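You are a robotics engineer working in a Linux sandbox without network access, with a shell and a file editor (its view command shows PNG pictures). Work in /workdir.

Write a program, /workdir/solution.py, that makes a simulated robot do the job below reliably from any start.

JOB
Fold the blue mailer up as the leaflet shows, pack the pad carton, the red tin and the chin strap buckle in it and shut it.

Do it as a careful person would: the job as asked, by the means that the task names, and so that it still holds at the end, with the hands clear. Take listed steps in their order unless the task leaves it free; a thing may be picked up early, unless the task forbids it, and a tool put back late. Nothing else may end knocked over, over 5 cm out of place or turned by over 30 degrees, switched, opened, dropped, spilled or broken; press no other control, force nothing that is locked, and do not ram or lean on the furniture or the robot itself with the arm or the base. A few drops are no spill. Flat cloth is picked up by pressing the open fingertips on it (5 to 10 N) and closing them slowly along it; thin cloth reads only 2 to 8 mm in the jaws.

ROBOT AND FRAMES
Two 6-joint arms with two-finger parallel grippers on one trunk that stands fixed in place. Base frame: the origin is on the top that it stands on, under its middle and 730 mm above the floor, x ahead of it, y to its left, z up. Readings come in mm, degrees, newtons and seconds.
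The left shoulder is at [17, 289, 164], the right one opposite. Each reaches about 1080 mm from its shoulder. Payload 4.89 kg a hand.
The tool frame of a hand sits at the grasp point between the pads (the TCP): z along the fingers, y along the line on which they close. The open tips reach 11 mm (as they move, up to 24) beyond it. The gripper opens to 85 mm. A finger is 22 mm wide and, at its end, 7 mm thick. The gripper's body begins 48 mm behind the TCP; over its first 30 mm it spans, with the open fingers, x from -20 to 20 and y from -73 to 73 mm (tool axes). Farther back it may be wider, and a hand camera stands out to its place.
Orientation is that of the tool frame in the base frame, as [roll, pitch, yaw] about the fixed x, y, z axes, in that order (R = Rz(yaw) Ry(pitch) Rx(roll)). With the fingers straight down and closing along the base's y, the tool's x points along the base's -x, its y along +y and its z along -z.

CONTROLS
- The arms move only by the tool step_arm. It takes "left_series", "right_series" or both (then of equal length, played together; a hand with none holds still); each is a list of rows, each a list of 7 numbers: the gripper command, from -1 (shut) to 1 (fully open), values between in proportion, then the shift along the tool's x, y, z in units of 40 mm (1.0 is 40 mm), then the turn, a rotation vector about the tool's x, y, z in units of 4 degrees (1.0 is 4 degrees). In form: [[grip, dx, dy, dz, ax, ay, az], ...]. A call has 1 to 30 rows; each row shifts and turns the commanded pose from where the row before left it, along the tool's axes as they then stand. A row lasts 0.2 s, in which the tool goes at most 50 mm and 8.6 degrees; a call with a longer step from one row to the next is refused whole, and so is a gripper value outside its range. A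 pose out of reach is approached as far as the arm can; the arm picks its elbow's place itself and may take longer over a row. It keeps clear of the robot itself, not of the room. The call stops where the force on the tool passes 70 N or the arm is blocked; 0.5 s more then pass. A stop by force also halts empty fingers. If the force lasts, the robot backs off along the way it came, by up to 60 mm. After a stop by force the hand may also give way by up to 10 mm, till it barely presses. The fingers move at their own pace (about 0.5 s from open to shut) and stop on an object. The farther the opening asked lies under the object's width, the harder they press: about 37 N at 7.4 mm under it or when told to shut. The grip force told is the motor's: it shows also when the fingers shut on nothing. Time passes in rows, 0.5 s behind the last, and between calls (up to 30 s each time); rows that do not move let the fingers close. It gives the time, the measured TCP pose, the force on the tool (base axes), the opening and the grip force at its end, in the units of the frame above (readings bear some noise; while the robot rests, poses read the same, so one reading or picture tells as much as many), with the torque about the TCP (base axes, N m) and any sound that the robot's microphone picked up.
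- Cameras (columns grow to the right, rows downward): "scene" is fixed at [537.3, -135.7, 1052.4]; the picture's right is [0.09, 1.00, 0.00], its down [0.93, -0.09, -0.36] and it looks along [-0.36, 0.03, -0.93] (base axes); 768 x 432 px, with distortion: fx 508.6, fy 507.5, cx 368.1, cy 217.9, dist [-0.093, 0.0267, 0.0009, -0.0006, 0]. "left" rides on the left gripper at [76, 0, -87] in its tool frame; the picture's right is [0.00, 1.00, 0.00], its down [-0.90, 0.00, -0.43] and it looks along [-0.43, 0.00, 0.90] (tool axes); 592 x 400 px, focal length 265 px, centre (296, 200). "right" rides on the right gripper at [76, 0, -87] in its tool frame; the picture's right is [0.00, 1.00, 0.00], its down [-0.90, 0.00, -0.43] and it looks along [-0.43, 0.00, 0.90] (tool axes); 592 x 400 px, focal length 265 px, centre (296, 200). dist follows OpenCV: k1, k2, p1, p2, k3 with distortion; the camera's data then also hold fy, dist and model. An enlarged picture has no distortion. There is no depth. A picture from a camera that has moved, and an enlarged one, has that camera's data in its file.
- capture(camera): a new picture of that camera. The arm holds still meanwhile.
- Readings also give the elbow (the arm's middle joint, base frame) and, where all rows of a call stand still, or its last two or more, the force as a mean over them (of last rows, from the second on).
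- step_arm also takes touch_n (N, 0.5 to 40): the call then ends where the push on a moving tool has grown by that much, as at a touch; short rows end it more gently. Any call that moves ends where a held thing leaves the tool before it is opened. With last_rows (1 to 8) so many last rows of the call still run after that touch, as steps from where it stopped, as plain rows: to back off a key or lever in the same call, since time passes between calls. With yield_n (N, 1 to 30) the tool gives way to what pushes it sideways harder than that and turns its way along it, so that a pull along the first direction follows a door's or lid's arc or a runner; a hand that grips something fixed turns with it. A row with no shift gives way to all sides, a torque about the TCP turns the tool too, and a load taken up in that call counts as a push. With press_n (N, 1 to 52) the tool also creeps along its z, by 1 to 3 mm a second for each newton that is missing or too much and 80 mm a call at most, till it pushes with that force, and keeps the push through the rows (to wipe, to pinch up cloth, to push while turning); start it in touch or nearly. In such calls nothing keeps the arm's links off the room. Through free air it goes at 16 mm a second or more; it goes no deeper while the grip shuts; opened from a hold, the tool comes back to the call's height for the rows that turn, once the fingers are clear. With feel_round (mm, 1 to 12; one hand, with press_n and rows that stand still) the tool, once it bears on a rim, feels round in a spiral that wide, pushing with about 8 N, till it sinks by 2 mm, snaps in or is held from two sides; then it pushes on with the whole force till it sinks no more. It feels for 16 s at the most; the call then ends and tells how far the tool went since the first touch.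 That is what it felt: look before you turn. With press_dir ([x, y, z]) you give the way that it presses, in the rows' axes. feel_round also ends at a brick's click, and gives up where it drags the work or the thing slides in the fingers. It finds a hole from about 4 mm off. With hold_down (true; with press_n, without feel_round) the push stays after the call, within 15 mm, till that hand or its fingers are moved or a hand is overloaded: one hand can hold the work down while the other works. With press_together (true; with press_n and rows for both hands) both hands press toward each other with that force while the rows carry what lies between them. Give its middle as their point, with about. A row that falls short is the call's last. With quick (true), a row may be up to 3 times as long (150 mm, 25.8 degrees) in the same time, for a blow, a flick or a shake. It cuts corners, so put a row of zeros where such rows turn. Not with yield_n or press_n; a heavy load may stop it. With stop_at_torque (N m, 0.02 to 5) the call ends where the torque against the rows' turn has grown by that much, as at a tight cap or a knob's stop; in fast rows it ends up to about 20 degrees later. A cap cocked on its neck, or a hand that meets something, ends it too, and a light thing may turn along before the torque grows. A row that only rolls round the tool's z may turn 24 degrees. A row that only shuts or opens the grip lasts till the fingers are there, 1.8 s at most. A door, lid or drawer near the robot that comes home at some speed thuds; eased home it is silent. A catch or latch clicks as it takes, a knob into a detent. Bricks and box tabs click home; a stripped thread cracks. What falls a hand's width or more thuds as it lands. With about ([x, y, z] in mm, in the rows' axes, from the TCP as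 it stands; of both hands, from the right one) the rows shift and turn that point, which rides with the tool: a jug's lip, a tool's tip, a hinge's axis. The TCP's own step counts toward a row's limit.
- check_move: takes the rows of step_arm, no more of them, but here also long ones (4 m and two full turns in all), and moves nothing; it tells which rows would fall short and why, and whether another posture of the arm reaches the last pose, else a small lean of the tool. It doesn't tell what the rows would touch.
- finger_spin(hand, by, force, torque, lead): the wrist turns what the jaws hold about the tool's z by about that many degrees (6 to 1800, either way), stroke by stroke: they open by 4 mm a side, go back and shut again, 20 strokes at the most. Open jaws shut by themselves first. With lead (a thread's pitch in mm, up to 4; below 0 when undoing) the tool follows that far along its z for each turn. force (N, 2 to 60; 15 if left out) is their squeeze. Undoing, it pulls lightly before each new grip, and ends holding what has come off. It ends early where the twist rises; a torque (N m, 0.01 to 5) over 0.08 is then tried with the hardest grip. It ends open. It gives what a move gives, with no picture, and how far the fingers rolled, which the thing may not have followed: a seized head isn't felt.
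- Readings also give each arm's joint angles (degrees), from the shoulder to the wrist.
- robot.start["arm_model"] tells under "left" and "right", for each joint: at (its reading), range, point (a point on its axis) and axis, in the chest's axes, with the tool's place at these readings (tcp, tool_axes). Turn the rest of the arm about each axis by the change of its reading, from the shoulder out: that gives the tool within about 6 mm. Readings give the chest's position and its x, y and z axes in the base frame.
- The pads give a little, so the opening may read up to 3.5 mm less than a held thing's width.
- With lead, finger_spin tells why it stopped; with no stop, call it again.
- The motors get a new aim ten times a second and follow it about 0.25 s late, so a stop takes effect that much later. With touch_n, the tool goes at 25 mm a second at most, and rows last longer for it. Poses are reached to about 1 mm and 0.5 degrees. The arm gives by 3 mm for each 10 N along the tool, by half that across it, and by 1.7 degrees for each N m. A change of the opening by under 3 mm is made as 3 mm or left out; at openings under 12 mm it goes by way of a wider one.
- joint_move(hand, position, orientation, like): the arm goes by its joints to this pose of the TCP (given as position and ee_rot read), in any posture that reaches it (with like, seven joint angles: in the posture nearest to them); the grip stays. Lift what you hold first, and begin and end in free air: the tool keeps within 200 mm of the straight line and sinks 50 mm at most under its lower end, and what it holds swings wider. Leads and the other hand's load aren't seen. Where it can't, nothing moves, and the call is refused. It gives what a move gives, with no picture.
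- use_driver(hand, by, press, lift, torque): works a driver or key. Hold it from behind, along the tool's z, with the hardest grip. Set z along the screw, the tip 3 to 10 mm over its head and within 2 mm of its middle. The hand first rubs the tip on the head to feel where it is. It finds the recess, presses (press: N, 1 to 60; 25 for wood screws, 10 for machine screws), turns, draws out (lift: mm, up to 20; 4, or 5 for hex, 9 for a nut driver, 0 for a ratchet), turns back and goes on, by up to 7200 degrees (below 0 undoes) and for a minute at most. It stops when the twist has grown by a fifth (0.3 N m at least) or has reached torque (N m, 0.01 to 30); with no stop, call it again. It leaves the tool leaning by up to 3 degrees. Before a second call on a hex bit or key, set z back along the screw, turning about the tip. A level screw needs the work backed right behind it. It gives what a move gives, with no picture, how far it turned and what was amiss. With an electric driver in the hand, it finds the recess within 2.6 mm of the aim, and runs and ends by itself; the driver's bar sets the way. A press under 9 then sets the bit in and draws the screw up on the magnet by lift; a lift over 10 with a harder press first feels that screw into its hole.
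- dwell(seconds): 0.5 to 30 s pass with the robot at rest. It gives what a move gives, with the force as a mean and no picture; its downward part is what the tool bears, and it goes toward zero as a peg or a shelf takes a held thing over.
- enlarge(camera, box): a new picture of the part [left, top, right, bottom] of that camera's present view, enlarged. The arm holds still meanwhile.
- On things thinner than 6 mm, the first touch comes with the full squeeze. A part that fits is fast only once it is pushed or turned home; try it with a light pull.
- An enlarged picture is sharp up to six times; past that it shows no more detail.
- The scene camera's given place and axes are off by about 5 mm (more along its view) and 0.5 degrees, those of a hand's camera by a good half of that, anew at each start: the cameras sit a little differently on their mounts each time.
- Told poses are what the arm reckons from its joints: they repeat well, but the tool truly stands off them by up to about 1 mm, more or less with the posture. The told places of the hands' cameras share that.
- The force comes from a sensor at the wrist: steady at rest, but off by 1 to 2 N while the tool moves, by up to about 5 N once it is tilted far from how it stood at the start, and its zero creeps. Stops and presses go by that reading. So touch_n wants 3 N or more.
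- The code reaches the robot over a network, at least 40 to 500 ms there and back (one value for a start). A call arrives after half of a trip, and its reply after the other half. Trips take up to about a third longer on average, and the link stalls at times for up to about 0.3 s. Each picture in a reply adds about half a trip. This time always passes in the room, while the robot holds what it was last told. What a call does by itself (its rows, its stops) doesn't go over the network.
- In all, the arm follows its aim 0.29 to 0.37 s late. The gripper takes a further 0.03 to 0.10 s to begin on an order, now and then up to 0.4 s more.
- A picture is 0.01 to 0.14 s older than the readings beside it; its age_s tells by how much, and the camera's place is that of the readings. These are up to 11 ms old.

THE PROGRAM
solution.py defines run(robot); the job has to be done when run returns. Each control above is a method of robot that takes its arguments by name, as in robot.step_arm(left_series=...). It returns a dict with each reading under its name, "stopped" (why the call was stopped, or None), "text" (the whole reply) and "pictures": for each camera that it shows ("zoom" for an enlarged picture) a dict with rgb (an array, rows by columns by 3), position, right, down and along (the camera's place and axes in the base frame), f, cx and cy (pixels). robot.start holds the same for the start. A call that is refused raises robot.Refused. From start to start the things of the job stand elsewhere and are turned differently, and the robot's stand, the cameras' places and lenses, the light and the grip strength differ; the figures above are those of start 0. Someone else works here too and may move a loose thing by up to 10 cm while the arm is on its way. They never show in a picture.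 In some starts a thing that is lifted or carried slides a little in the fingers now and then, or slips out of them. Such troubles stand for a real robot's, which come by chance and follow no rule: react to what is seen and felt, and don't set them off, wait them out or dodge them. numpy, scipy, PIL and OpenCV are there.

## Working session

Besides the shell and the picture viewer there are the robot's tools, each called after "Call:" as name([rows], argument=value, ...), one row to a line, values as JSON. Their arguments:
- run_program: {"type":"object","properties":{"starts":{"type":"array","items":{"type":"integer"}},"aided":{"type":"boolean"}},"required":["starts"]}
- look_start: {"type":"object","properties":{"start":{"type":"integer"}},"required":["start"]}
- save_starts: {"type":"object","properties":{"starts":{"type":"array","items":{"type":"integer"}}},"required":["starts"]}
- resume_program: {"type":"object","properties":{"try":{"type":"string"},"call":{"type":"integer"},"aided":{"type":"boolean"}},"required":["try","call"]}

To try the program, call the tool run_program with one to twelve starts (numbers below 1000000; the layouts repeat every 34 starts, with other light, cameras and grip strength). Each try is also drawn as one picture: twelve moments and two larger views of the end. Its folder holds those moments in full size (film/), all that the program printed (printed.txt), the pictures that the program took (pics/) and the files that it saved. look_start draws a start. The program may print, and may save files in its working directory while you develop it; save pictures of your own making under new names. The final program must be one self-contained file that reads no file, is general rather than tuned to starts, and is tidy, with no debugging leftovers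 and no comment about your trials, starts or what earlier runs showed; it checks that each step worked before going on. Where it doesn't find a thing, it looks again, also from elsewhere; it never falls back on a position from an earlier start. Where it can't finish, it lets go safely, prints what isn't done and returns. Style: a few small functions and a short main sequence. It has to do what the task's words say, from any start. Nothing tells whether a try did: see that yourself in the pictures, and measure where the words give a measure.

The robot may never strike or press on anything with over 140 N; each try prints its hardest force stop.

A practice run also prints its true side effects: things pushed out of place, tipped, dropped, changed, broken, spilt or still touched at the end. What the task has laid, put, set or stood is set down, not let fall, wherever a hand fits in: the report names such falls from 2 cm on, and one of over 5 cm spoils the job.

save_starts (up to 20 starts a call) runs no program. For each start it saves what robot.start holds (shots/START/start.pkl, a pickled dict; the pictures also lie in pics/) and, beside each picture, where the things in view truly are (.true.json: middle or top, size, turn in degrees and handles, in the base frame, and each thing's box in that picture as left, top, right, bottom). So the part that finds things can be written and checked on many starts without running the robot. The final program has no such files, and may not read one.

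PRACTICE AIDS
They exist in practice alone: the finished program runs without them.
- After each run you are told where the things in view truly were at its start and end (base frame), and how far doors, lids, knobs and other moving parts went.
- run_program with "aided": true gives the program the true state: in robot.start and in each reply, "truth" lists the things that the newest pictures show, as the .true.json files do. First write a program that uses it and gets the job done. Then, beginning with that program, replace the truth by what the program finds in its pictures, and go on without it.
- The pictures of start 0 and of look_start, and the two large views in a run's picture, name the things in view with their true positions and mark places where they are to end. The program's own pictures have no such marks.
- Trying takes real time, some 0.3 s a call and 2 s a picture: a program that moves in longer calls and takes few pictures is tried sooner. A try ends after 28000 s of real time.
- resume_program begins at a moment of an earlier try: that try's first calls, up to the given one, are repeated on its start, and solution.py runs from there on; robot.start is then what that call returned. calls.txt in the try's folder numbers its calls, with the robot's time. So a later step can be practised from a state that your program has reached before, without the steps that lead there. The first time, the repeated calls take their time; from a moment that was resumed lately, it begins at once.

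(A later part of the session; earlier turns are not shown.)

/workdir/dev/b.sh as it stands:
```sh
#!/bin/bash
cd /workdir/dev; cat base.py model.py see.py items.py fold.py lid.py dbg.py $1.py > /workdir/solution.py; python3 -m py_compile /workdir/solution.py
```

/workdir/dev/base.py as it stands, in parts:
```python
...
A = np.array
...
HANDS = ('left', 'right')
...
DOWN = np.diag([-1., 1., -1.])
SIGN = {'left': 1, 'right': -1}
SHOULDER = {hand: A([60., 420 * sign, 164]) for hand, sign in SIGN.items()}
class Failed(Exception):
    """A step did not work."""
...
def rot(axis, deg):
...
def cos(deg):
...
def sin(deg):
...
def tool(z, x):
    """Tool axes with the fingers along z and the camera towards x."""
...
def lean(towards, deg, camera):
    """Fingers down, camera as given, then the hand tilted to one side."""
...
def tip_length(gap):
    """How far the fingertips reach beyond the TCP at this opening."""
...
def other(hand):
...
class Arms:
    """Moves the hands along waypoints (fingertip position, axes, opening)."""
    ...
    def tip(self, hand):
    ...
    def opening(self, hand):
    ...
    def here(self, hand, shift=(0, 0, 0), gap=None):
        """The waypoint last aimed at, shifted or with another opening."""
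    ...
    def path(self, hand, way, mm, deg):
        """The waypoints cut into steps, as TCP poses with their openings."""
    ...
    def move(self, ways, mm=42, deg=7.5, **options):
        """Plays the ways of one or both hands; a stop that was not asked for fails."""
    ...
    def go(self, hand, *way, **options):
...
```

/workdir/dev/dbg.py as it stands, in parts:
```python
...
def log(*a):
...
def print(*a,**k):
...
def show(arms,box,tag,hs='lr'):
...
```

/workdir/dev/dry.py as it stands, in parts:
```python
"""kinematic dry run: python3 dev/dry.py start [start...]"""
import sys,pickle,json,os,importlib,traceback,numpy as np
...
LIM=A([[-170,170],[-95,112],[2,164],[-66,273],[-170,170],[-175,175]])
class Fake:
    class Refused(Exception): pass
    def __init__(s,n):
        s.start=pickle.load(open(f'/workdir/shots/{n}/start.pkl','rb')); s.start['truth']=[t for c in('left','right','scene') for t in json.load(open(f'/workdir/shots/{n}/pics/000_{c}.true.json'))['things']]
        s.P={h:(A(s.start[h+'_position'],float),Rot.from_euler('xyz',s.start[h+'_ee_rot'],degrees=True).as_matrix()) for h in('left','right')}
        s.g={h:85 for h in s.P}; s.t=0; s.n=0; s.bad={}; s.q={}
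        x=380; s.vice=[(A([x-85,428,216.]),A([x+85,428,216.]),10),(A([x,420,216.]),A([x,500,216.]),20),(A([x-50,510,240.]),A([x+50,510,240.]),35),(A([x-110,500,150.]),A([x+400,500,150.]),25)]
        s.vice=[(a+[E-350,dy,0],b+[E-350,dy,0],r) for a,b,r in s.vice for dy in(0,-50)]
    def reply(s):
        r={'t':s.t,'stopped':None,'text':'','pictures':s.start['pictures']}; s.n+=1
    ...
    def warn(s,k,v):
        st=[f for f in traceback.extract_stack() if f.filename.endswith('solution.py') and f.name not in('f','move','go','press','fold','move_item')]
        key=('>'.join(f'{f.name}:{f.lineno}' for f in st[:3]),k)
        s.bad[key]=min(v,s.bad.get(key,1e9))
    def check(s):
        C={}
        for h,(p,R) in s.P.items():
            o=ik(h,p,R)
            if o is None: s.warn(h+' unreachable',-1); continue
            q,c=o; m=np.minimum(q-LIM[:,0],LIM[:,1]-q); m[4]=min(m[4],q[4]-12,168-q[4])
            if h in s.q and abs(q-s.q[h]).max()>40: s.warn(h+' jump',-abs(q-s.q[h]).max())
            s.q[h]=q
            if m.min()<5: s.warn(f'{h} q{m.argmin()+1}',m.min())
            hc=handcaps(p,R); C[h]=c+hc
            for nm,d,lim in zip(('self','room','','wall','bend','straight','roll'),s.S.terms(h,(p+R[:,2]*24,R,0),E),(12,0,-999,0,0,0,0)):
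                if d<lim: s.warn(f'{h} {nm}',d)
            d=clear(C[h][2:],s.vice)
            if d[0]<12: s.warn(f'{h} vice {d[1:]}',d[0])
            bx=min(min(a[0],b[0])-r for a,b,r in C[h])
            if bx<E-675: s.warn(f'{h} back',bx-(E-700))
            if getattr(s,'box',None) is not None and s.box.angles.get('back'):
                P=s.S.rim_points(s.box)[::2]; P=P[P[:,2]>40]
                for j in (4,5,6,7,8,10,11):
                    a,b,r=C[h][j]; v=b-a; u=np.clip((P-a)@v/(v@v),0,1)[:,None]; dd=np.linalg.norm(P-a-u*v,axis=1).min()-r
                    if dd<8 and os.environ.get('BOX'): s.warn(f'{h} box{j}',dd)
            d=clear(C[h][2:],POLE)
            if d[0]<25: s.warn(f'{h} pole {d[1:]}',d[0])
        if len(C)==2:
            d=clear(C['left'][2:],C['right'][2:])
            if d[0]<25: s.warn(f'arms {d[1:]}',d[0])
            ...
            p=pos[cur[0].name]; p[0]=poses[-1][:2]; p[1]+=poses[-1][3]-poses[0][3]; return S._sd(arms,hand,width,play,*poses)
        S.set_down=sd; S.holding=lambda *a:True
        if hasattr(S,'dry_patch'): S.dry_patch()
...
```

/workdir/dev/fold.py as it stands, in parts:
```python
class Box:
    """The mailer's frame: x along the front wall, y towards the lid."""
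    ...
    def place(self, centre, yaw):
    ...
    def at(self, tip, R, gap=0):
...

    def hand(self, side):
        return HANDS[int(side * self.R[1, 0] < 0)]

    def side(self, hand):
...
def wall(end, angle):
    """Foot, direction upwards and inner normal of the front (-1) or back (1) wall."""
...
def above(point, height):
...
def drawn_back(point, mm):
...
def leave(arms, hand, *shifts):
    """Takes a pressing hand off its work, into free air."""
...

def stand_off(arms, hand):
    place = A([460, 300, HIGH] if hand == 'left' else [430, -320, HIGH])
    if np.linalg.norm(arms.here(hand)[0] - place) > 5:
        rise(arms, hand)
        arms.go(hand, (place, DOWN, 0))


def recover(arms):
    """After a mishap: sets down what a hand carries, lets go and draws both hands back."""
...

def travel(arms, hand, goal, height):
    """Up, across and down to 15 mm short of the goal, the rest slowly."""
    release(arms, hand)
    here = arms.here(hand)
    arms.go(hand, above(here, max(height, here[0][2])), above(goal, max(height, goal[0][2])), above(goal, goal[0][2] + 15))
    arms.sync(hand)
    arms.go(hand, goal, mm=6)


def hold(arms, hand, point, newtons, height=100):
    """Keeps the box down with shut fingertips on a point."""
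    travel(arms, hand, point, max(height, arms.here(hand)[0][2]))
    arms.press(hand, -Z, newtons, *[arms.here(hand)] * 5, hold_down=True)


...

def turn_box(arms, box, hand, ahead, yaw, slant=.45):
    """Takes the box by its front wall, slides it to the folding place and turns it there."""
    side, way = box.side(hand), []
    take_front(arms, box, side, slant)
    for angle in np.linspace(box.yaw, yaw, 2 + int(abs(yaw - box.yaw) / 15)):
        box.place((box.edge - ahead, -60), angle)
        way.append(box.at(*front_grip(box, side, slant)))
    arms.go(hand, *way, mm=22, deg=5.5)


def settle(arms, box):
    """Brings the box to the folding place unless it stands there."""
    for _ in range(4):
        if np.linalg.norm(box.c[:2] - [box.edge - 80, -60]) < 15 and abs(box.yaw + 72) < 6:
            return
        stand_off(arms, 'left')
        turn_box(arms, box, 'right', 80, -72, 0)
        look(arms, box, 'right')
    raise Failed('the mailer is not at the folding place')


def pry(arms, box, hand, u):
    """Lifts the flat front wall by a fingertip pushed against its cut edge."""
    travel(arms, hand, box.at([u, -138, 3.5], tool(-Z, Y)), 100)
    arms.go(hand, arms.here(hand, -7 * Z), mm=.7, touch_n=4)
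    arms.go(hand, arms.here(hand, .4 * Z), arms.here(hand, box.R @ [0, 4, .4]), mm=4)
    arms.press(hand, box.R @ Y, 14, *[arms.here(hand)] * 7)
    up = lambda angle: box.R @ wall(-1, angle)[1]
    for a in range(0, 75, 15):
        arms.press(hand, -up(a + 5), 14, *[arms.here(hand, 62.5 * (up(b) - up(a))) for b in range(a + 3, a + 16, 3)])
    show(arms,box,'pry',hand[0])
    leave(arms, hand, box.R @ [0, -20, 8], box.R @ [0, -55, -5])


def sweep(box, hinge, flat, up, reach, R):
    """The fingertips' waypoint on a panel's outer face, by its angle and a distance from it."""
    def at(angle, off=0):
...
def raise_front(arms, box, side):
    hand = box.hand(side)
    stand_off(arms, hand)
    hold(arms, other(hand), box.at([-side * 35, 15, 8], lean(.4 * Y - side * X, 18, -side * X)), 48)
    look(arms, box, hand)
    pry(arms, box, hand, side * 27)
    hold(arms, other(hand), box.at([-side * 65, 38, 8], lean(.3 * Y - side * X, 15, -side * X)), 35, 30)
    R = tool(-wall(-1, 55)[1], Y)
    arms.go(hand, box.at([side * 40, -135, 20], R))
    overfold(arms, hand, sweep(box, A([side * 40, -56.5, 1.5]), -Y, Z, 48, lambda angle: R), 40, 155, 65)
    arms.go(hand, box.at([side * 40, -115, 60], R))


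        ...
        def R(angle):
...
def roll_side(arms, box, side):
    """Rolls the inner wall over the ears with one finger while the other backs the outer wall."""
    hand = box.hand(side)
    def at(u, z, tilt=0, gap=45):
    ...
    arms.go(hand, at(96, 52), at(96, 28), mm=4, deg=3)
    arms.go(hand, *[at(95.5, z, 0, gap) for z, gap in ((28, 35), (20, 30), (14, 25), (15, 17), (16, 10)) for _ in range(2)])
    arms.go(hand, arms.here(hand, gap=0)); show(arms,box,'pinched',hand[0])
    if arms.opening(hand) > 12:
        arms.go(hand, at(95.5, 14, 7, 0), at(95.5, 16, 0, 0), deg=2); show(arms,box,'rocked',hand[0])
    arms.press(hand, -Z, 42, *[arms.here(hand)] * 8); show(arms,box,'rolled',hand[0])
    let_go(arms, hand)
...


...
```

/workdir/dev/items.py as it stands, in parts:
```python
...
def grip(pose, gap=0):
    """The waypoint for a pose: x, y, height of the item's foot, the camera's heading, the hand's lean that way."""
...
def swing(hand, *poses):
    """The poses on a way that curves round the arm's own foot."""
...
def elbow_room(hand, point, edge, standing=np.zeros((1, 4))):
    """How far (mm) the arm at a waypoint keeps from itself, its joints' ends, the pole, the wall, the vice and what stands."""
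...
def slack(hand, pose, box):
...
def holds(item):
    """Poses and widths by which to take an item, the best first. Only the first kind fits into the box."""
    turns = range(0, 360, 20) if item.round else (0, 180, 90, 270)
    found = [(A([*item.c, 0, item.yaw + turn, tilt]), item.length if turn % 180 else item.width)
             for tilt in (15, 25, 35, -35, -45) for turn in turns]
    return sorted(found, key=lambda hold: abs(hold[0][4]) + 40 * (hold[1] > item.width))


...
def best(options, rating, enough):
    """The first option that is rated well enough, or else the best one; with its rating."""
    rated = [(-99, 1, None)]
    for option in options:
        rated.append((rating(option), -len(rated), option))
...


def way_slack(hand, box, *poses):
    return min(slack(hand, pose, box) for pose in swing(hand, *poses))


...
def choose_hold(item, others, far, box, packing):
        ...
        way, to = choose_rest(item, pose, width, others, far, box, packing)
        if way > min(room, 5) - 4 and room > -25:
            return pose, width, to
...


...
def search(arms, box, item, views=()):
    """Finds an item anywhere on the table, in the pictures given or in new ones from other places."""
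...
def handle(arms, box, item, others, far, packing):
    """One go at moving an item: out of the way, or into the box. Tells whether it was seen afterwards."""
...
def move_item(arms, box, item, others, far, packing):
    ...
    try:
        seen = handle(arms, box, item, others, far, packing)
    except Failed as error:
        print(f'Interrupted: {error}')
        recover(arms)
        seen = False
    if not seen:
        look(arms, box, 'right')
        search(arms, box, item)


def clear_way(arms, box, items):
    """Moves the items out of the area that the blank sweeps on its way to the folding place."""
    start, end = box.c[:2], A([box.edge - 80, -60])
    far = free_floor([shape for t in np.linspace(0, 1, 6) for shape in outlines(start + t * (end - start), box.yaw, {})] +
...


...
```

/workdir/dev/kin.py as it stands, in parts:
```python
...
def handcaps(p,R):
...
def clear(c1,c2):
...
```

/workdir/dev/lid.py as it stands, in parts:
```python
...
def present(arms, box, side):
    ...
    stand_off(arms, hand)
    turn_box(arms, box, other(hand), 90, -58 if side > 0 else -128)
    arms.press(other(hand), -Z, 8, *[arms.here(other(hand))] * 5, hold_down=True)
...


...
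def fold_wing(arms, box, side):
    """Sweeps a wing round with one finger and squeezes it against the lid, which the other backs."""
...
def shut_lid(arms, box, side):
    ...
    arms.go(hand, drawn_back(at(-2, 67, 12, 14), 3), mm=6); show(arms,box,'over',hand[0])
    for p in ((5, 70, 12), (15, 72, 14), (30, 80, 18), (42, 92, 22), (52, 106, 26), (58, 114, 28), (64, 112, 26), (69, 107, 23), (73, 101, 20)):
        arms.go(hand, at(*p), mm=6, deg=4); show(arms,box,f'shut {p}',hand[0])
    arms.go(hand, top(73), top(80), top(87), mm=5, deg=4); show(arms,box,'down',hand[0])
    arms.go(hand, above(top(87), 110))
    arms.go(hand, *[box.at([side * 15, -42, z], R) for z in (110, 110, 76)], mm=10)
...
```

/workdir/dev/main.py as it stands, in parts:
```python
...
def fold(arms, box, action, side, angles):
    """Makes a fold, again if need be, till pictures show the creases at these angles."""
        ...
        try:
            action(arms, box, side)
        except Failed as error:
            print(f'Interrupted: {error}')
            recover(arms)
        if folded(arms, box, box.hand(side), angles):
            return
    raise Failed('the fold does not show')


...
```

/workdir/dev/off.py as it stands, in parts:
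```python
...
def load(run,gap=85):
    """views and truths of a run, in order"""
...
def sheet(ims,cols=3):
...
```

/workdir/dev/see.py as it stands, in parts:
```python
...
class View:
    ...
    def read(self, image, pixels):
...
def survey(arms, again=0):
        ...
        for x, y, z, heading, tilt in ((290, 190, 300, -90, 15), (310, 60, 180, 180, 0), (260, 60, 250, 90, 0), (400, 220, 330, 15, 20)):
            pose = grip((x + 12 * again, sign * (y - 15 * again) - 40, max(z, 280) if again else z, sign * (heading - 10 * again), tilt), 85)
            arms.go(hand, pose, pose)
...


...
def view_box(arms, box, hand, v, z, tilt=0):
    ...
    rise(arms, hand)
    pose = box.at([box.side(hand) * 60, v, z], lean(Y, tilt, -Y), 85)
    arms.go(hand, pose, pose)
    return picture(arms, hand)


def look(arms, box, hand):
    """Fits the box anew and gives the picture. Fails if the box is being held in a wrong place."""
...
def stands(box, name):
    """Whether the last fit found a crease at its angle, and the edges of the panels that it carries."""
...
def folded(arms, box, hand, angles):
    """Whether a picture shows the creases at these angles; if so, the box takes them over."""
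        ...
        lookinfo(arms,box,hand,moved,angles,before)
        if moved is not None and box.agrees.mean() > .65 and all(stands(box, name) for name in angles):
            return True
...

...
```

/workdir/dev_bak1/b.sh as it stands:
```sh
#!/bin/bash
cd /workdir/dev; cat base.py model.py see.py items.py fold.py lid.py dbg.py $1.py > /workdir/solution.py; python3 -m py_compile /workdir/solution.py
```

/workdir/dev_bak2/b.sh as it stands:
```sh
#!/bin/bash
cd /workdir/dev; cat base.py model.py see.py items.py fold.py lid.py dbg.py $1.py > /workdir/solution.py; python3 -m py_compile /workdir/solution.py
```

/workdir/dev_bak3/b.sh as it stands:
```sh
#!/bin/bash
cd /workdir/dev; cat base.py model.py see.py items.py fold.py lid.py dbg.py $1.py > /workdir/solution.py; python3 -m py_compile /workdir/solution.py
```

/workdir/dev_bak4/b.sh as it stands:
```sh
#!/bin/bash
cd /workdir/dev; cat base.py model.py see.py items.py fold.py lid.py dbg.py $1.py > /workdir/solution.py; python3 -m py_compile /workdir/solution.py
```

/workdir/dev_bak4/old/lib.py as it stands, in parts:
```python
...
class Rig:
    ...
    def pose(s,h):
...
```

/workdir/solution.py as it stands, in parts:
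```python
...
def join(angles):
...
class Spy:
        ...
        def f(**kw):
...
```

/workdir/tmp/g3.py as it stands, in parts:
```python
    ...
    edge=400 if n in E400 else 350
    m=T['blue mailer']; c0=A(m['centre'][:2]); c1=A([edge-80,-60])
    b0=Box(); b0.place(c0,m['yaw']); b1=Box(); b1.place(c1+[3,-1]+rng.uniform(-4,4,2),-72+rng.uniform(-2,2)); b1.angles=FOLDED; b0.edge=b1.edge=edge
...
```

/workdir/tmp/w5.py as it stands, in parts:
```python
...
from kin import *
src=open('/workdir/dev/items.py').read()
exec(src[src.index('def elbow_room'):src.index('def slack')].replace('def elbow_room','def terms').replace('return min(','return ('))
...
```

```bash
cd /workdir; cat runs/050_*/log.txt | cut -c1-220
```

```text
#5 pinched t=543 r[91.9 0.5 17.7] F[3.4 -2.8 12.6] g9.5 | M[279.0 -62.0 2.0] -72.0 tilt 0 B=88 F=88 lFE=90 lI=93 lO=90 lT=86 rBE=90 rFE=90 rI=110 rO=90 rT=70 rW=-1
  HEARD 6 click, click
#6 rolled t=545 r[91.9 2.2 5.2] F[2.7 -4.1 30.2] g9.5 | M[279.0 -62.0 2.0] -72.0 tilt 0 B=89 F=88 lFE=90 lI=93 lO=90 lT=86 rBE=90 rFE=90 rI=98 rO=90 rT=83 rW=-1
#11 ridge t=554 r[88.4 -0.0 64.9] F[-0.3 -2.1 16.4] g0.0 | M[279.0 -62.0 2.0] -72.0 tilt 0 F=88 lFE=90 lI=93 lO=90 lT=86 lid=-1 rBE=90 rFE=90 rI=88 rO=90 rT=92 rW=-1
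```

```bash
cd /workdir; python3 - <<'E'
p='dev/fold.py'; s=open(p).read()
s=s.replace('''    if arms.opening(hand) > 12:
        arms.go(hand, at(95.5, 14, 7, 0), at(95.5, 16, 0, 0), deg=2); show(arms,box,'rocked',hand[0])
''','')
s=s.replace("((28, 35), (20, 30), (14, 25), (15, 17), (16, 10))","((28, 35), (19, 30), (11, 25), (11, 17), (12, 10))")
s=s.replace('''def hold(arms, hand, point, newtons, height=100):
    """Keeps the box down with shut fingertips on a point."""
    travel(arms, hand, point, max(height, arms.here(hand)[0][2]))
''','''def hold(arms, hand, point, newtons, height=100):
    """Keeps the box down with shut fingertips on a point."""
    travel(arms, hand, point, max(height, arms.here(hand)[0][2]))
''')
s=s.replace('''    show(arms,box,'pry',hand[0])
    leave(arms, hand, box.R @ [0, -20, 8], box.R @ [0, -55, -5])
''','''    show(arms,box,'pry',hand[0])
    if arms.tip(hand)[2] < 25:
        raise Failed('the front wall has slipped off the finger')
    box.angles = {'front': 45}
    leave(arms, hand, box.R @ [0, -20, 8], box.R @ [0, -55, -5])
''')
s=s.replace('''    hand = box.hand(side)
    stand_off(arms, hand)
    hold(arms, other(hand), box.at([-side * 35, 15, 8], lean(.4 * Y - side * X, 18, -side * X)), 48)
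    look(arms, box, hand)
    pry(arms, box, hand, side * 27)
    hold(arms, other(hand), box.at([-side * 65, 38, 8], lean(.3 * Y - side * X, 15, -side * X)), 35, 30)
''','''    hand = box.hand(side)
    def pin(u, v, tilt):
        points = [box.at([-side * u, v, 8], lean(ahead * Y - side * X, tilt, -side * X)) for ahead in (.35, -.2, -.8)]
        return roomiest(other(hand), box, points, 15)
    stand_off(arms, hand)
    hold(arms, other(hand), pin(35, 15, 18), 48)
    look(arms, box, hand)
    if 'front' not in box.angles:
        pry(arms, box, hand, side * 27)
    hold(arms, other(hand), pin(65, 38, 15), 35, 30)
''')
s=s.replace('''    R = tool(-wall(-1, 55)[1], Y)
    arms.go(hand, box.at([side * 40, -135, 20], R))
''','''    R = tool(-wall(-1, 55)[1], Y)
    travel(arms, hand, box.at([side * 40, -135, 20], R), 35)
''') if 0 else s
open(p,'w').write(s)

p='dev/items.py'; s=open(p).read()
s=s.replace('''def way_slack(''','''def roomiest(hand, box, points, enough):
    return best(points, lambda point: elbow_room(hand, point, box.edge), enough)[1]


def way_slack(''')
s=s.replace('''    rated = [(-99, 1, None)]
''','''    rated = [(-999, 1, None)]
''') if 0 else s
s=s.replace('''    try:
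        seen = handle(arms, box, item, others, far, packing)
    except Failed as error:
        print(f'Interrupted: {error}')
        recover(arms)
        seen = False
    if not seen:
        look(arms, box, 'right')
        search(arms, box, item)
''','''    if not attempt(arms, handle, box, item, others, far, packing):
        persist(arms, look, box, 'right')
        persist(arms, search, box, item)
''')
s=s.replace("        settle(arms, box)\n        move_item","        persist(arms, settle, box)\n        move_item")
open(p,'w').write(s)

p='dev/fold.py'; s=open(p).read()
s=s.replace('''def travel(arms''','''def attempt(arms, action, *arguments):
    """Gives what an action gives, or None, with the hands drawn back, if it is interrupted."""
    try:
        return action(arms, *arguments)
    except Failed as error:
        print(f'Interrupted: {error}')
        recover(arms)


def persist(arms, action, *arguments):
    """Gives what an action gives, at the second go if the first is interrupted."""
    result = attempt(arms, lambda *given: [action(*given)], *arguments)
    return result[0] if result else action(arms, *arguments)


def travel(arms''')
open(p,'w').write(s)

p='dev/main.py'; s=open(p).read()
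s=s.replace('''        try:
            action(arms, box, side)
        except Failed as error:
            print(f'Interrupted: {error}')
            recover(arms)
        if folded(arms, box, box.hand(side), angles):
''','''        attempt(arms, action, box, side)
        if persist(arms, folded, box, box.hand(side), angles):
''')
open(p,'w').write(s)

p='dev/see.py'; s=open(p).read()
s=s.replace('''    pose = box.at([box.side(hand) * 60, v, z], lean(Y, tilt, -Y), 85)
''','''    pose = roomiest(hand, box, [box.at([box.side(hand) * 60, v - back, z], lean(Y, tilt, rot(Z, turn) @ -Y), 85)
                                for back in (0, 35, 70) for turn in (0, -20, 20)], 5)
''')
s=s.replace("all(stands(box, name) for name in angles)","all(stands(box, name) for name in angles if angles[name] > 0)")
s=s.replace("sign * (heading - 10 * again), tilt), 85)","sign * heading, tilt), 85)")
open(p,'w').write(s)

p='dev/lid.py'; s=open(p).read()
s=s.replace('''    stand_off(arms, hand)
    turn_box(arms, box, other(hand), 90, -76)
    look(arms, box, other(hand))
''','''    for wing in (-1, 1):
        if box.seen['wing', wing] < 86:
            fold_wing(arms, box, wing)
    stand_off(arms, hand)
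    if abs(box.yaw + 76) > 5:
        turn_box(arms, box, other(hand), 90, -76)
    look(arms, box, other(hand))
''')
s=s.replace('''    look(arms, box, hand)
    travel(arms, hand, drawn_back(at(-2, 67, 12, 14), 25), 240)
''','''    look(arms, box, hand)
    if min(box.seen['wing', wing] for wing in (-1, 1)) < 86:
        raise Failed('a wing stands out')
    travel(arms, hand, drawn_back(at(-2, 67, 12, 14), 25), 240)
''')
s=s.replace('''    for p in ((5, 70, 12), (15, 72, 14), (30, 80, 18), (42, 92, 22), (52, 106, 26), (58, 114, 28), (64, 112, 26), (69, 107, 23), (73, 101, 20)):
        arms.go(hand, at(*p), mm=6, deg=4); show(arms,box,f'shut {p}',hand[0])
    arms.go(hand, top(73), top(80), top(87), mm=5, deg=4); show(arms,box,'down',hand[0])
''','''    way = ((5, 70, 12), (15, 72, 14), (30, 80, 18), (42, 92, 22), (52, 106, 26), (58, 114, 28), (64, 112, 26), (69, 107, 23), (73, 101, 20))
    box.angles = {**box.angles, 'lid': 13}
    if arms.go(hand, *[at(*p) for p in way], top(73), top(80), top(87), mm=5, deg=4, touch_n=14):
        raise Failed('the lid meets something')
    show(arms,box,'down',hand[0])
''')
open(p,'w').write(s)
E
grep -n "arms.go(hand, box.at(\[side \* 40, -135" dev/fold.py
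```

```text
208:    arms.go(hand, box.at([side * 40, -135, 20], R))
```

```bash
cd /workdir; python3 - <<'E'
p='dev/fold.py'; s=open(p).read()
s=s.replace('''    arms.go(hand, box.at([side * 40, -135, 20], R))
''','''    arms.go(hand, *[box.at([side * 40, -135, z], R) for z in (arms.here(hand)[0][2], 20)])
''')
open(p,'w').write(s)
E
cat > tmp/w6.py <<'E'
import sys; sys.path[:0]=['/workdir/dev']
from off import *
run='046_start68'; V,M=load(run); TT=[json.loads(l)[0] for l in open(f'/workdir/runs/{run}/truth.txt')]
ks=[k for k,c in enumerate(TT) if 336<c<380]; print([(TT[k],V[k].hand) for k in ks])
sheet([cv2.imread(V[k].file) for k in ks if V[k].hand=='left'][-6:],3)
E
python3 tmp/w6.py
```

```text
[(339, 'left'), (348, 'left'), (353, 'right'), (356, 'left'), (358, 'left'), (360, 'left'), (362, 'left'), (364, 'right'), (366, 'right'), (368, 'right'), (370, 'right'), (376, 'left')]
```

View /workdir/tmp/a.png

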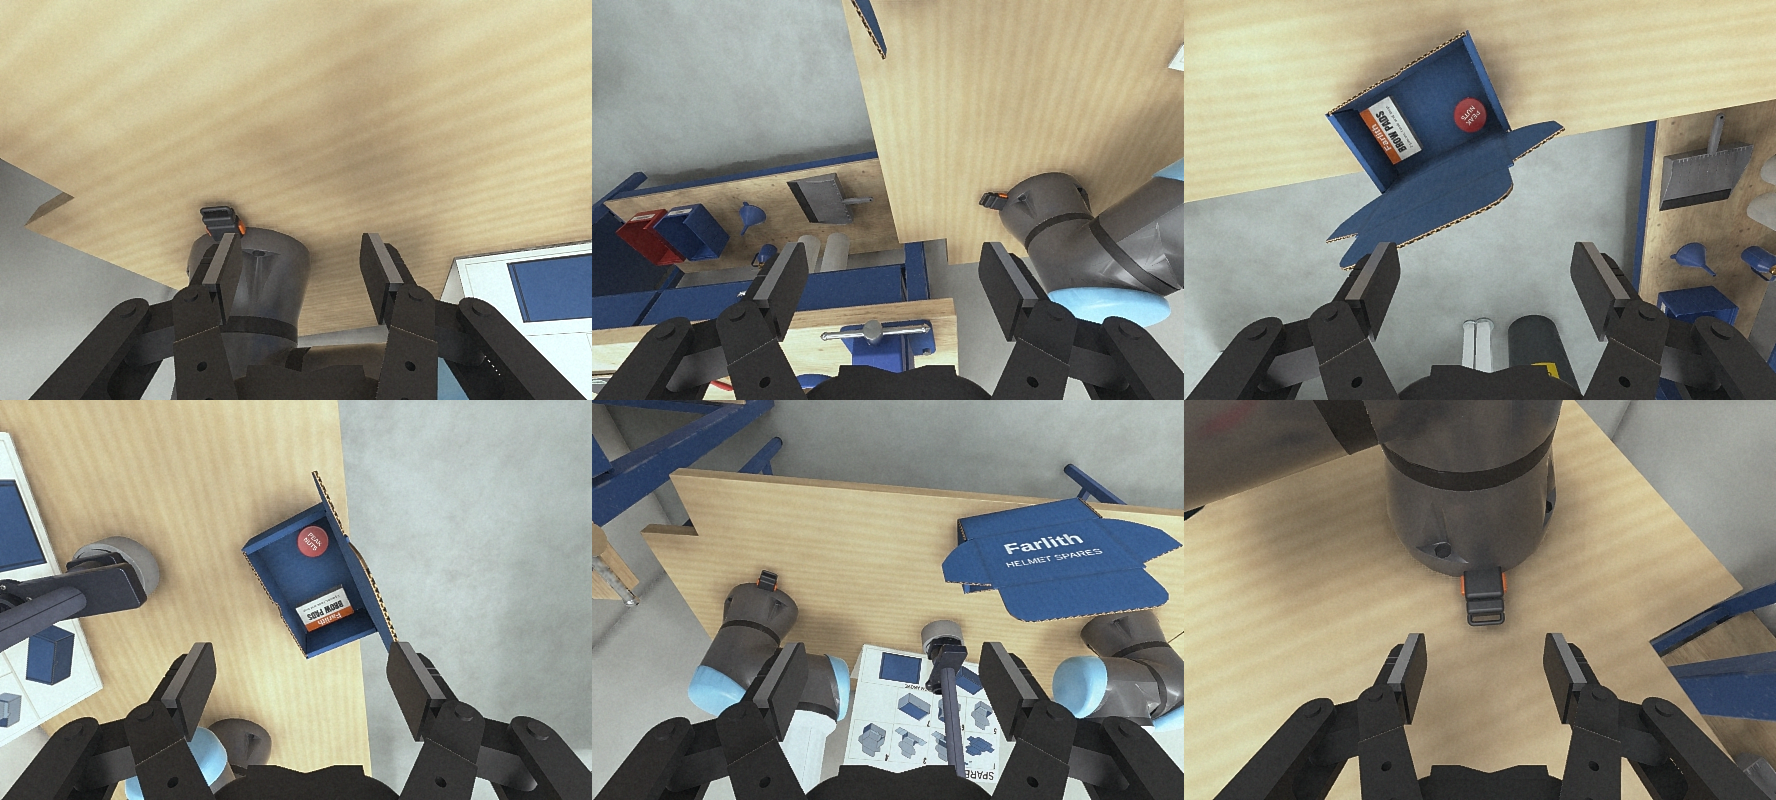

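```bash
cd /workdir; cat > dev/e12.py <<'E'
def run(robot):
    arms=Arms(robot); b=Box(); b.edge=350; b.standing=np.zeros((1,4))
    arms.move({hand: [above(arms.here(hand), 380), (A([430, SIGN[hand] * 250 - 40, 380]), DOWN, 85)] for hand in HANDS})
    for hand,azs in(('left',(-20,-55,-90)),('right',(0,55))):
      arms.go(hand,grip((300,SIGN[hand]*280,150,180,0),0))
      for az in azs:
        for gap in(0,60):
          s=''
          for tilt in(25,35,45,-25,-35,-45,-55):
            P=lambda r,z=0:A([*(SHOULDER[hand][:2]+r*A([cos(az),sin(az)])),z,az+180*(tilt<0),tilt])
            aim=dict(arms.aim); g=dict(arms.gap); rs=list(range(170,70,-5))
            way=swing(hand,A([300,SIGN[hand]*280,150,180,0]),P(200,60)); way=[way[int(i)] for i in np.linspace(0,len(way)-1,8)[1:]]+[P(r) for r in rs]
            steps=[(t-R[:,2]*tip_length(gap),R,gap) for t,R,_ in map(grip,way)]
            rows=arms.rows(hand,steps); arms.aim,arms.gap=aim,g
            r=robot.check_move(**{hand+'_series':rows}); m=re.findall(r'row (\d+)[^;]*?: ([^;]*);',r['text']); m=[(int(a),w) for a,w in m if int(a)>7]
            mine=min([x for x in rs if slack(hand,P(x),b)>0],default=0)
            s+=f" | {tilt}: {rs[m[0][0]-8] if m else None} {m[0][1][-12:] if m else ''} ({mine})"
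          log(hand,az,gap,s)
    log(r['text'])
E
dev/b.sh e12
```

```text
(no output)
```

Call:
run_program(starts=[68], aided=true)

```text
start 68: the program ran to its end; ended at 14 s after 73 calls; force stops 0; side effects: none; picture: runs/051_start68/film.png
truly, at the start (base frame, mm): blue mailer middle [175.0, -87.0, 2.0], turned 60.0 degrees; pad carton middle [214.0, -429.0, 9.0], turned 128.0 degrees; blue mailer inside top [171.0, -85.0, 3.0], turned 60.0 degrees; red tin middle [255.0, 253.0, 9.0], turned 139.0 degrees; chin strap buckle middle [161.0, 295.0, 8.0], turned -29.0 degrees; vice screw bar middle [380.0, 428.0, 216.0], turned to -0.0 degrees (shut 0.0, open 200.0); blue mailer right front ear middle [307.0, -31.0, 2.0], turned to -0.0 degrees (shut 90.0, open 0.0)
truly, at the end (base frame, mm): blue mailer middle [175.0, -87.0, 2.0], turned 60.0 degrees; pad carton middle [214.0, -429.0, 9.0], turned 128.0 degrees; blue mailer inside top [171.0, -85.0, 3.0], turned 60.0 degrees; red tin middle [255.0, 253.0, 9.0], turned 139.0 degrees; chin strap buckle middle [161.0, 295.0, 8.0], turned -29.0 degrees; vice screw bar middle [380.0, 428.0, 216.0], turned to -0.0 degrees (shut 0.0, open 200.0); blue mailer left front ear middle [192.0, -230.0, 2.0], turned to -0.0 degrees (shut 90.0, open 0.0); blue mailer front wall middle [251.0, -131.0, 2.0], turned to 0.0 degrees (shut 90.0, open 0.0); blue mailer right inner wall middle [272.0, 81.0, 2.0], turned to 0.0 degrees (shut 90.0, open 0.0); blue mailer left outer wall middle [112.0, -195.0, 2.0], turned to -0.0 degrees (shut 90.0, open 0.0); blue mailer left wall top middle [95.0, -226.0, 2.0], turned to 0.0 degrees (shut 90.0, open 0.0); blue mailer left inner wall middle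 [78.0, -255.0, 2.0], turned to 0.0 degrees (shut 90.0, open 0.0); blue mailer right wall top middle [255.0, 51.0, 2.0], turned to 0.0 degrees (shut 90.0, open 0.0); blue mailer right front ear middle [307.0, -31.0, 2.0], turned to -0.0 degrees (shut 90.0, open 0.0); blue mailer right back ear middle [157.0, 56.0, 2.0], turned to 0.0 degrees (shut 90.0, open 0.0); blue mailer right outer wall middle [237.0, 21.0, 2.0], turned to -0.0 degrees (shut 90.0, open 0.0)
truly, parts that move: vice screw bar turns from 0 (shut) to 200 (open) degrees: -0 at the start, -0 to -0 on the way, -0 at the end; blue mailer right front ear turns from 90 (shut) to 0 (open) degrees: -0 at the start, -0 to -0 on the way, -0 at the end; blue mailer right back ear turns from 90 (shut) to 0 (open) degrees: 0 at the start, 0 to 0 on the way, 0 at the end; blue mailer right outer wall turns from 90 (shut) to 0 (open) degrees: -0 at the start, -0 to -0 on the way, -0 at the end; blue mailer right lid wing turns from 90 (shut) to 0 (open) degrees: 0 at the start, 0 to 0 on the way, 0 at the end; blue mailer back wall turns from 90 (shut) to 0 (open) degrees: -0 at the start, -0 to -0 on the way, -0 at the end; blue mailer lid turns from 90 (shut) to 0 (open) degrees: -0 at the start, -0 to -0 on the way, -0 at the end; blue mailer front wall turns from 90 (shut) to 0 (open) degrees: 0 at the start, 0 to 0 on the way, 0 at the end
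```

```bash
cd /workdir; cat runs/051_*/log.txt | cut -c1-420; cat runs/051_*/printed.txt
```

```text
left -20 0  | 25: 110 robot's body (0) | 35: 85 robot's body (135) | 45: 80 robot's body (110) | -25: 120 robot's body (0) | -35: 90 robot's body (135) | -45: 80 robot's body (110) | -55: 80 robot's body (0)
left -20 60  | 25: 120 robot's body (0) | 35: 85 robot's body (135) | 45: 80 robot's body (110) | -25: 120 robot's body (0) | -35: 95 robot's body (135) | -45: 80 robot's body (110) | -55: 80 robot's body (0)
left -55 0  | 25: 110 robot's body (125) | 35: 95 robot's body (110) | 45: 90 robot's body (110) | -25: 120 robot's body (145) | -35: 95 robot's body (120) | -45: 90 robot's body (110) | -55: 90 robot's body (110)
left -55 60  | 25: 120 robot's body (125) | 35: 95 robot's body (110) | 45: 90 robot's body (110) | -25: 120 robot's body (145) | -35: 95 robot's body (120) | -45: 95 robot's body (110) | -55: 90 robot's body (110)
left -90 0  | 25: 110 robot's body (125) | 35: 90 robot's body (110) | 45: 85 robot's body (110) | -25: 120 robot's body (145) | -35: 90 robot's body (120) | -45: 85 robot's body (110) | -55: 85 robot's body (110)
left -90 60  | 25: 115 robot's body (125) | 35: 90 robot's body (110) | 45: 85 robot's body (110) | -25: 120 robot's body (145) | -35: 95 robot's body (120) | -45: 85 robot's body (110) | -55: 85 robot's body (110)
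right 0 0  | 25: 110 robot's body (125) | 35: 95 robot's body (110) | 45: 95 robot's body (110) | -25: 120 robot's body (145) | -35: 95 robot's body (120) | -45: 95 robot's body (110) | -55: 90 robot's body (110)
right 0 60  | 25: 115 robot's body (125) | 35: 95 robot's body (110) | 45: 95 robot's body (110) | -25: 120 robot's body (145) | -35: 95 robot's body (120) | -45: 95 robot's body (110) | -55: 90 robot's body (110)
right 55 0  | 25: 110 robot's body (125) | 35: 95 robot's body (110) | 45: 95 robot's body (110) | -25: 120 robot's body (145) | -35: 95 robot's body (120) | -45: 95 robot's body (110) | -55: 90 robot's body (110)
right 55 60  | 25: 115 robot's body (125) | 35: 95 robot's body (110) | 45: 95 robot's body (110) | -25: 120 robot's body (145) | -35: 95 robot's body (120) | -45: 95 robot's body (110) | -55: 90 robot's body (110)
right hand would fall short: row 24, 25, 26, 27 (row 24: the arm would meet the robot's body; short by 7.0 mm and 0.0 degrees; no clear posture reaches the last pose from here)
```

```bash
cd /workdir; python3 - <<'E'
p='dev/items.py'; s=open(p).read()
s=s.replace('''    """Poses and widths by which to take an item, the best first. Only the first kind fits into the box."""
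''','''    """Poses and widths by which to take an item, the best first and by one end last. Only the first kind fits into the box."""
''')
s=s.replace('''    return sorted(found, key=lambda hold: abs(hold[0][4]) + 40 * (hold[1] > item.width))
''','''    ends = [(pose - [*rot(Z, pose[3]) @ X * (item.length - width) * .6, 0, 0], width) for pose, width in found if pose[4] == -45]
    return sorted(found, key=lambda hold: abs(hold[0][4]) + 40 * (hold[1] > item.width)) + ends
''')
s=s.replace("room > -25:","room > -14:")
open(p,'w').write(s)
p='dev/dry.py'; s=open(p).read()
s=s.replace("(12,0,-999,0,0,0,0)","(12,0,-999,0,8,0,0)")
open(p,'w').write(s)
E
cat > dev/dsum.sh <<'E'
#!/bin/bash
cd /workdir; (python3 dev/dry.py $(seq 0 16) > tmp/o1.txt & python3 dev/dry.py $(seq 17 33) > tmp/o2.txt; wait); cat tmp/o1.txt tmp/o2.txt | sed -E 's/run:[0-9]+>//; s/(attempt|persist|<lambda>):[0-9]+>//g' | awk '/^start/{s=$2;next}{k=$1" "$2" "$4; if($1=="arms"){k=$1" "$3;v=$2}else v=$3; a[k]=a[k]" "s":"v} END{for(k in a) print k, a[k]}' | sort | cut -c1-260
E
chmod +x dev/dsum.sh; sed -i "s/f.name not in('f','move','go','press','fold','move_item')/f.name not in('f','move','go','press','fold','move_item','attempt','persist','<lambda>')/" dev/dry.py
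sed -i 's/^    rated = \[(-99, 1, None)\]/    rated = [(-99, 1, None)]/' dev/items.py
sed -i "s/S.holding=lambda \*a:True/S.holding=lambda *a:True/" dev/dry.py; dev/b.sh main; time dev/dsum.sh
```

```text
arms fold_side:1120>tilt_side:1065  2:20 4:20 8:20 10:20 13:20 14:20 16:20 19:20 23:20 25:20 28:20 32:20 33:20
left back raise_front:1010>hold:929  4:21
left bend fold_ears:1054>overfold:999  0:2 1:2 3:2 5:2 6:2 7:2 9:2 11:2 12:2 15:2 17:2 18:2 20:2 21:2 22:2 24:2 26:2 27:2 29:2 30:2 31:2
left bend fold_side:1126>raise_side:1087  0:7 1:7 3:7 5:7 6:7 7:7 9:7 11:7 12:7 15:7 17:7 18:7 20:7 21:7 22:7 24:7 26:7 27:7 29:7 30:7 31:7
left room find_things:1286>survey:383  4:-18
left vice find_things:1286>survey:383  4:1
left wall raise_front:1010>hold:929  4:0
right back folded:458>view_box:428  23:2
right back raise_back:1023>settle:968  23:2
right back raise_front:1011>look:435  23:2
right bend fold_ears:1053  0:5 1:5 3:5 5:5 6:5 7:5 9:5 11:5 12:5 15:5 17:5 18:5 20:5 21:5 22:5 24:5 26:5 27:5 29:5 30:5 31:5
right bend fold_wing:1171>present:1144  0:2 1:2 3:2 5:2 6:2 7:2 9:2 11:2 12:2 15:2 17:2 18:2 20:2 21:2 22:2 24:2 26:2 27:2 29:2 30:2 31:2
right wall folded:458>view_box:428  23:-21
right wall raise_back:1023>settle:968  23:-21
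right wall raise_front:1011>look:435  23:-21
real	5m20.863s
user	10m35.502s
sys	0m0.252s
```

```bash
cd /workdir; cat > tmp/w7.py <<'E'
import sys,pickle
src=open('/workdir/dev/dry.py').read()
src=src.replace("            hc=handcaps(p,R); C[h]=c+hc\n","""            hc=handcaps(p,R); C[h]=c+hc
            cl=clear(c[:3],c[5:]+hc)[0]
            if q[2]>155.5 or cl<42:
                st=[f for f in traceback.extract_stack() if f.filename.endswith('solution.py') and f.name not in('f','move','go','press','fold','move_item','attempt','persist','<lambda>','run')]
                key=(h,'>'.join(f'{f.name}:{f.lineno}' for f in st[:2]))
                if key not in CR or cl<CR[key][0]: CR[key]=(cl,q[2],p,R,s.g[h])
""").replace("class Fake:","CR={}\nclass Fake:")
src+="""
    out=[]
    for k,v in CR.items():
        if 'pack' not in k[1] and 'clear_way' not in k[1]: print(k,round(v[0]),round(v[1],1),v[2].round()); out.append((k[0],k[1],round(v[0]),round(v[1],1),v[2].round(1).tolist(),v[3].round(4).tolist(),round(v[4])))
    open('/workdir/tmp/cr.txt','w').write(repr(out))
"""
exec(src)
E
python3 tmp/w7.py 0
```

```text
start 0 t 957 calls 382
   right bend 5 run:1337>fold_ears:1053
   left bend 2 run:1337>fold_ears:1054>overfold:999
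   left bend 7 run:1337>fold_side:1126>raise_side:1087
   right bend 2 run:1337>fold_wing:1171>present:1144
('right', 'fold_ears:1053') 39 157.5 [ 207. -208.   57.]
('right', 'fold_ears:1054>overfold:999') 46 156.4 [ 220. -207.   58.]
('left', 'fold_ears:1054>overfold:999') 29 158.9 [283.  93.  58.]
('right', 'fold_side:1120>tilt_side:1064') 47 155.8 [ 224. -114.   56.]
('right', 'fold_side:1120>tilt_side:1067') 48 155.8 [ 224. -115.   57.]
('right', 'fold_side:1120>tilt_side:1068') 48 155.8 [ 224. -115.   57.]
('right', 'fold_side:1122>look:435') 48 155.8 [ 224. -115.   57.]
('right', 'fold_side:1124>nudge_back:1075') 48 155.8 [ 224. -115.   57.]
('right', 'fold_side:1124>nudge_back:1076') 48 155.8 [ 224. -115.   57.]
('right', 'fold_side:1124>nudge_back:1077') 48 155.8 [ 224. -115.   57.]
('right', 'fold_side:1125>look:435') 48 155.8 [ 224. -115.   57.]
('right', 'fold_side:1126>raise_side:1086') 48 155.8 [ 224. -115.   57.]
('left', 'fold_side:1126>raise_side:1086') 41 156.9 [195. 170.  57.]
('left', 'fold_side:1126>raise_side:1087') 37 157.5 [202. 149.  66.]
('right', 'fold_side:1126>raise_side:1087') 48 155.8 [ 224. -115.   57.]
('right', 'fold_side:1126>raise_side:1088') 48 155.8 [ 224. -115.   57.]
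('right', 'fold_side:1127>roll_side:1097') 48 155.8 [ 224. -115.   57.]
('right', 'fold_side:1127>roll_side:1098') 48 155.8 [ 224. -115.   57.]
('right', 'fold_side:1127>roll_side:1099') 48 155.8 [ 224. -115.   57.]
('right', 'fold_side:1127>roll_side:1100') 48 155.8 [ 224. -115.   57.]
('right', 'fold_side:1127>roll_side:1101') 48 155.8 [ 224. -115.   57.]
('right', 'fold_side:1127>roll_side:1102') 48 155.8 [ 224. -115.   57.]
('right', 'fold_side:1127>roll_side:1103') 48 155.8 [ 224. -115.   57.]
('right', 'fold_side:1127>roll_side:1104') 48 155.8 [ 224. -115.   57.]
('right', 'fold_side:1129>press_ridge:1109') 48 155.8 [ 224. -115.   57.]
('right', 'fold_side:1129>press_ridge:1110') 48 155.8 [ 224. -115.   57.]
('right', 'fold_side:1129>press_ridge:1111') 48 155.8 [ 224. -115.   57.]
('right', 'fold_side:1129>press_ridge:1112') 48 155.8 [ 224. -115.   57.]
('right', 'folded:454>stand_off:883') 48 155.8 [ 224. -115.   57.]
('right', 'folded:454>stand_off:884') 48 155.8 [ 224. -115.   57.]
('right', 'folded:455>stand_off:883') 47 155.8 [ 224. -115.   57.]
('right', 'fold_wing:1171>present:1144') 31 158.6 [197. -87.  58.]
```

```bash
cd /workdir; python3 - <<'E'
p='dev/see.py'; s=open(p).read()
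s=s.replace("for back in (0, 35, 70) for turn","for back in (0, 35, 70, 110) for turn")
open(p,'w').write(s)
p='dev/fold.py'; s=open(p).read()
s=s.replace('''def turn_box(arms, box, hand, ahead, yaw, slant=.45):
    """Takes the box by its front wall, slides it to the folding place and turns it there."""
''','''def turn_box(arms, box, hand, place, yaw, slant=.45):
    """Takes the box by its front wall, slides it to a place and turns it there."""
''')
s=s.replace("box.place((box.edge - ahead, -60), angle)","box.place(place, angle)")
s=s.replace('''        if np.linalg.norm(box.c[:2] - [box.edge - 80, -60]) < 15 and abs(box.yaw + 72) < 6:
''','''        if np.linalg.norm(box.c[:2] - box.stand() - [4, 0]) < 12 and abs(box.yaw + 72) < 6:
''')
s=s.replace("turn_box(arms, box, 'right', 80, -72, 0)","turn_box(arms, box, 'right', box.stand(), -72, 0)")
s=s.replace('''    def hand(self, side):''','''    def stand(self, lid=False):
        """The folding place, where the flat lid overhangs the table, or the place for work on the lid."""
        return A([self.edge - 90, -50] if lid else [self.edge - 77, -60])

    def hand(self, side):''')
open(p,'w').write(s)
p='dev/lid.py'; s=open(p).read()
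s=s.replace("other(hand), 90, -58 if","other(hand), box.stand(lid=True), -58 if").replace("other(hand), 90, -76)","other(hand), box.stand(lid=True), -76)")
open(p,'w').write(s)
p='dev/items.py'; s=open(p).read()
s=s.replace("A([box.edge - 80, -60])","box.stand()")
open(p,'w').write(s)
E
sed -i 's/c1=A(\[edge-80,-60\])/c1=A([edge-77,-60])/' tmp/g3.py; dev/b.sh main; python3 dev/dry.py 0 23 & BOX=1 python3 dev/dry.py 2 | sed -E 's/run:[0-9]+>//'; wait
```

```text
start 2 t 945 calls 374
   right box11 7 fold_ears:1058>overfold:1003
   arms 19 fold_side:1124>tilt_side:1069
   right box8 -4 fold_side:1130>raise_side:1091
   right box11 -9 fold_side:1133>press_ridge:1114
   left box11 3 pack:804>handle:771
   right box7 -21 fold_wing:1175>present:1148
   right box10 -18 fold_wing:1175>present:1148
   left box8 -15 fold_wing:1177
   left box7 -5 fold_wing:1178
   left box7 -41 fold_tuck:1158>present:1148
   left box8 -15 fold_tuck:1158>present:1148
   left box10 3 fold_tuck:1158>present:1148
   right box8 -1 fold_tuck:1162
   right box8 -15 fold_wing:1177
   right box8 -17 shut_lid:1212>leave:855
   right box7 -13 shut_lid:1209
start 0 t 958 calls 382
   right bend 6 run:1341>fold_ears:1057
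   left bend 4 run:1341>fold_ears:1058>overfold:1003
   left bend 8 run:1341>fold_side:1130>raise_side:1091
start 23 t 973 calls 379
   arms 19 run:1341>fold_side:1124>tilt_side:1069
```

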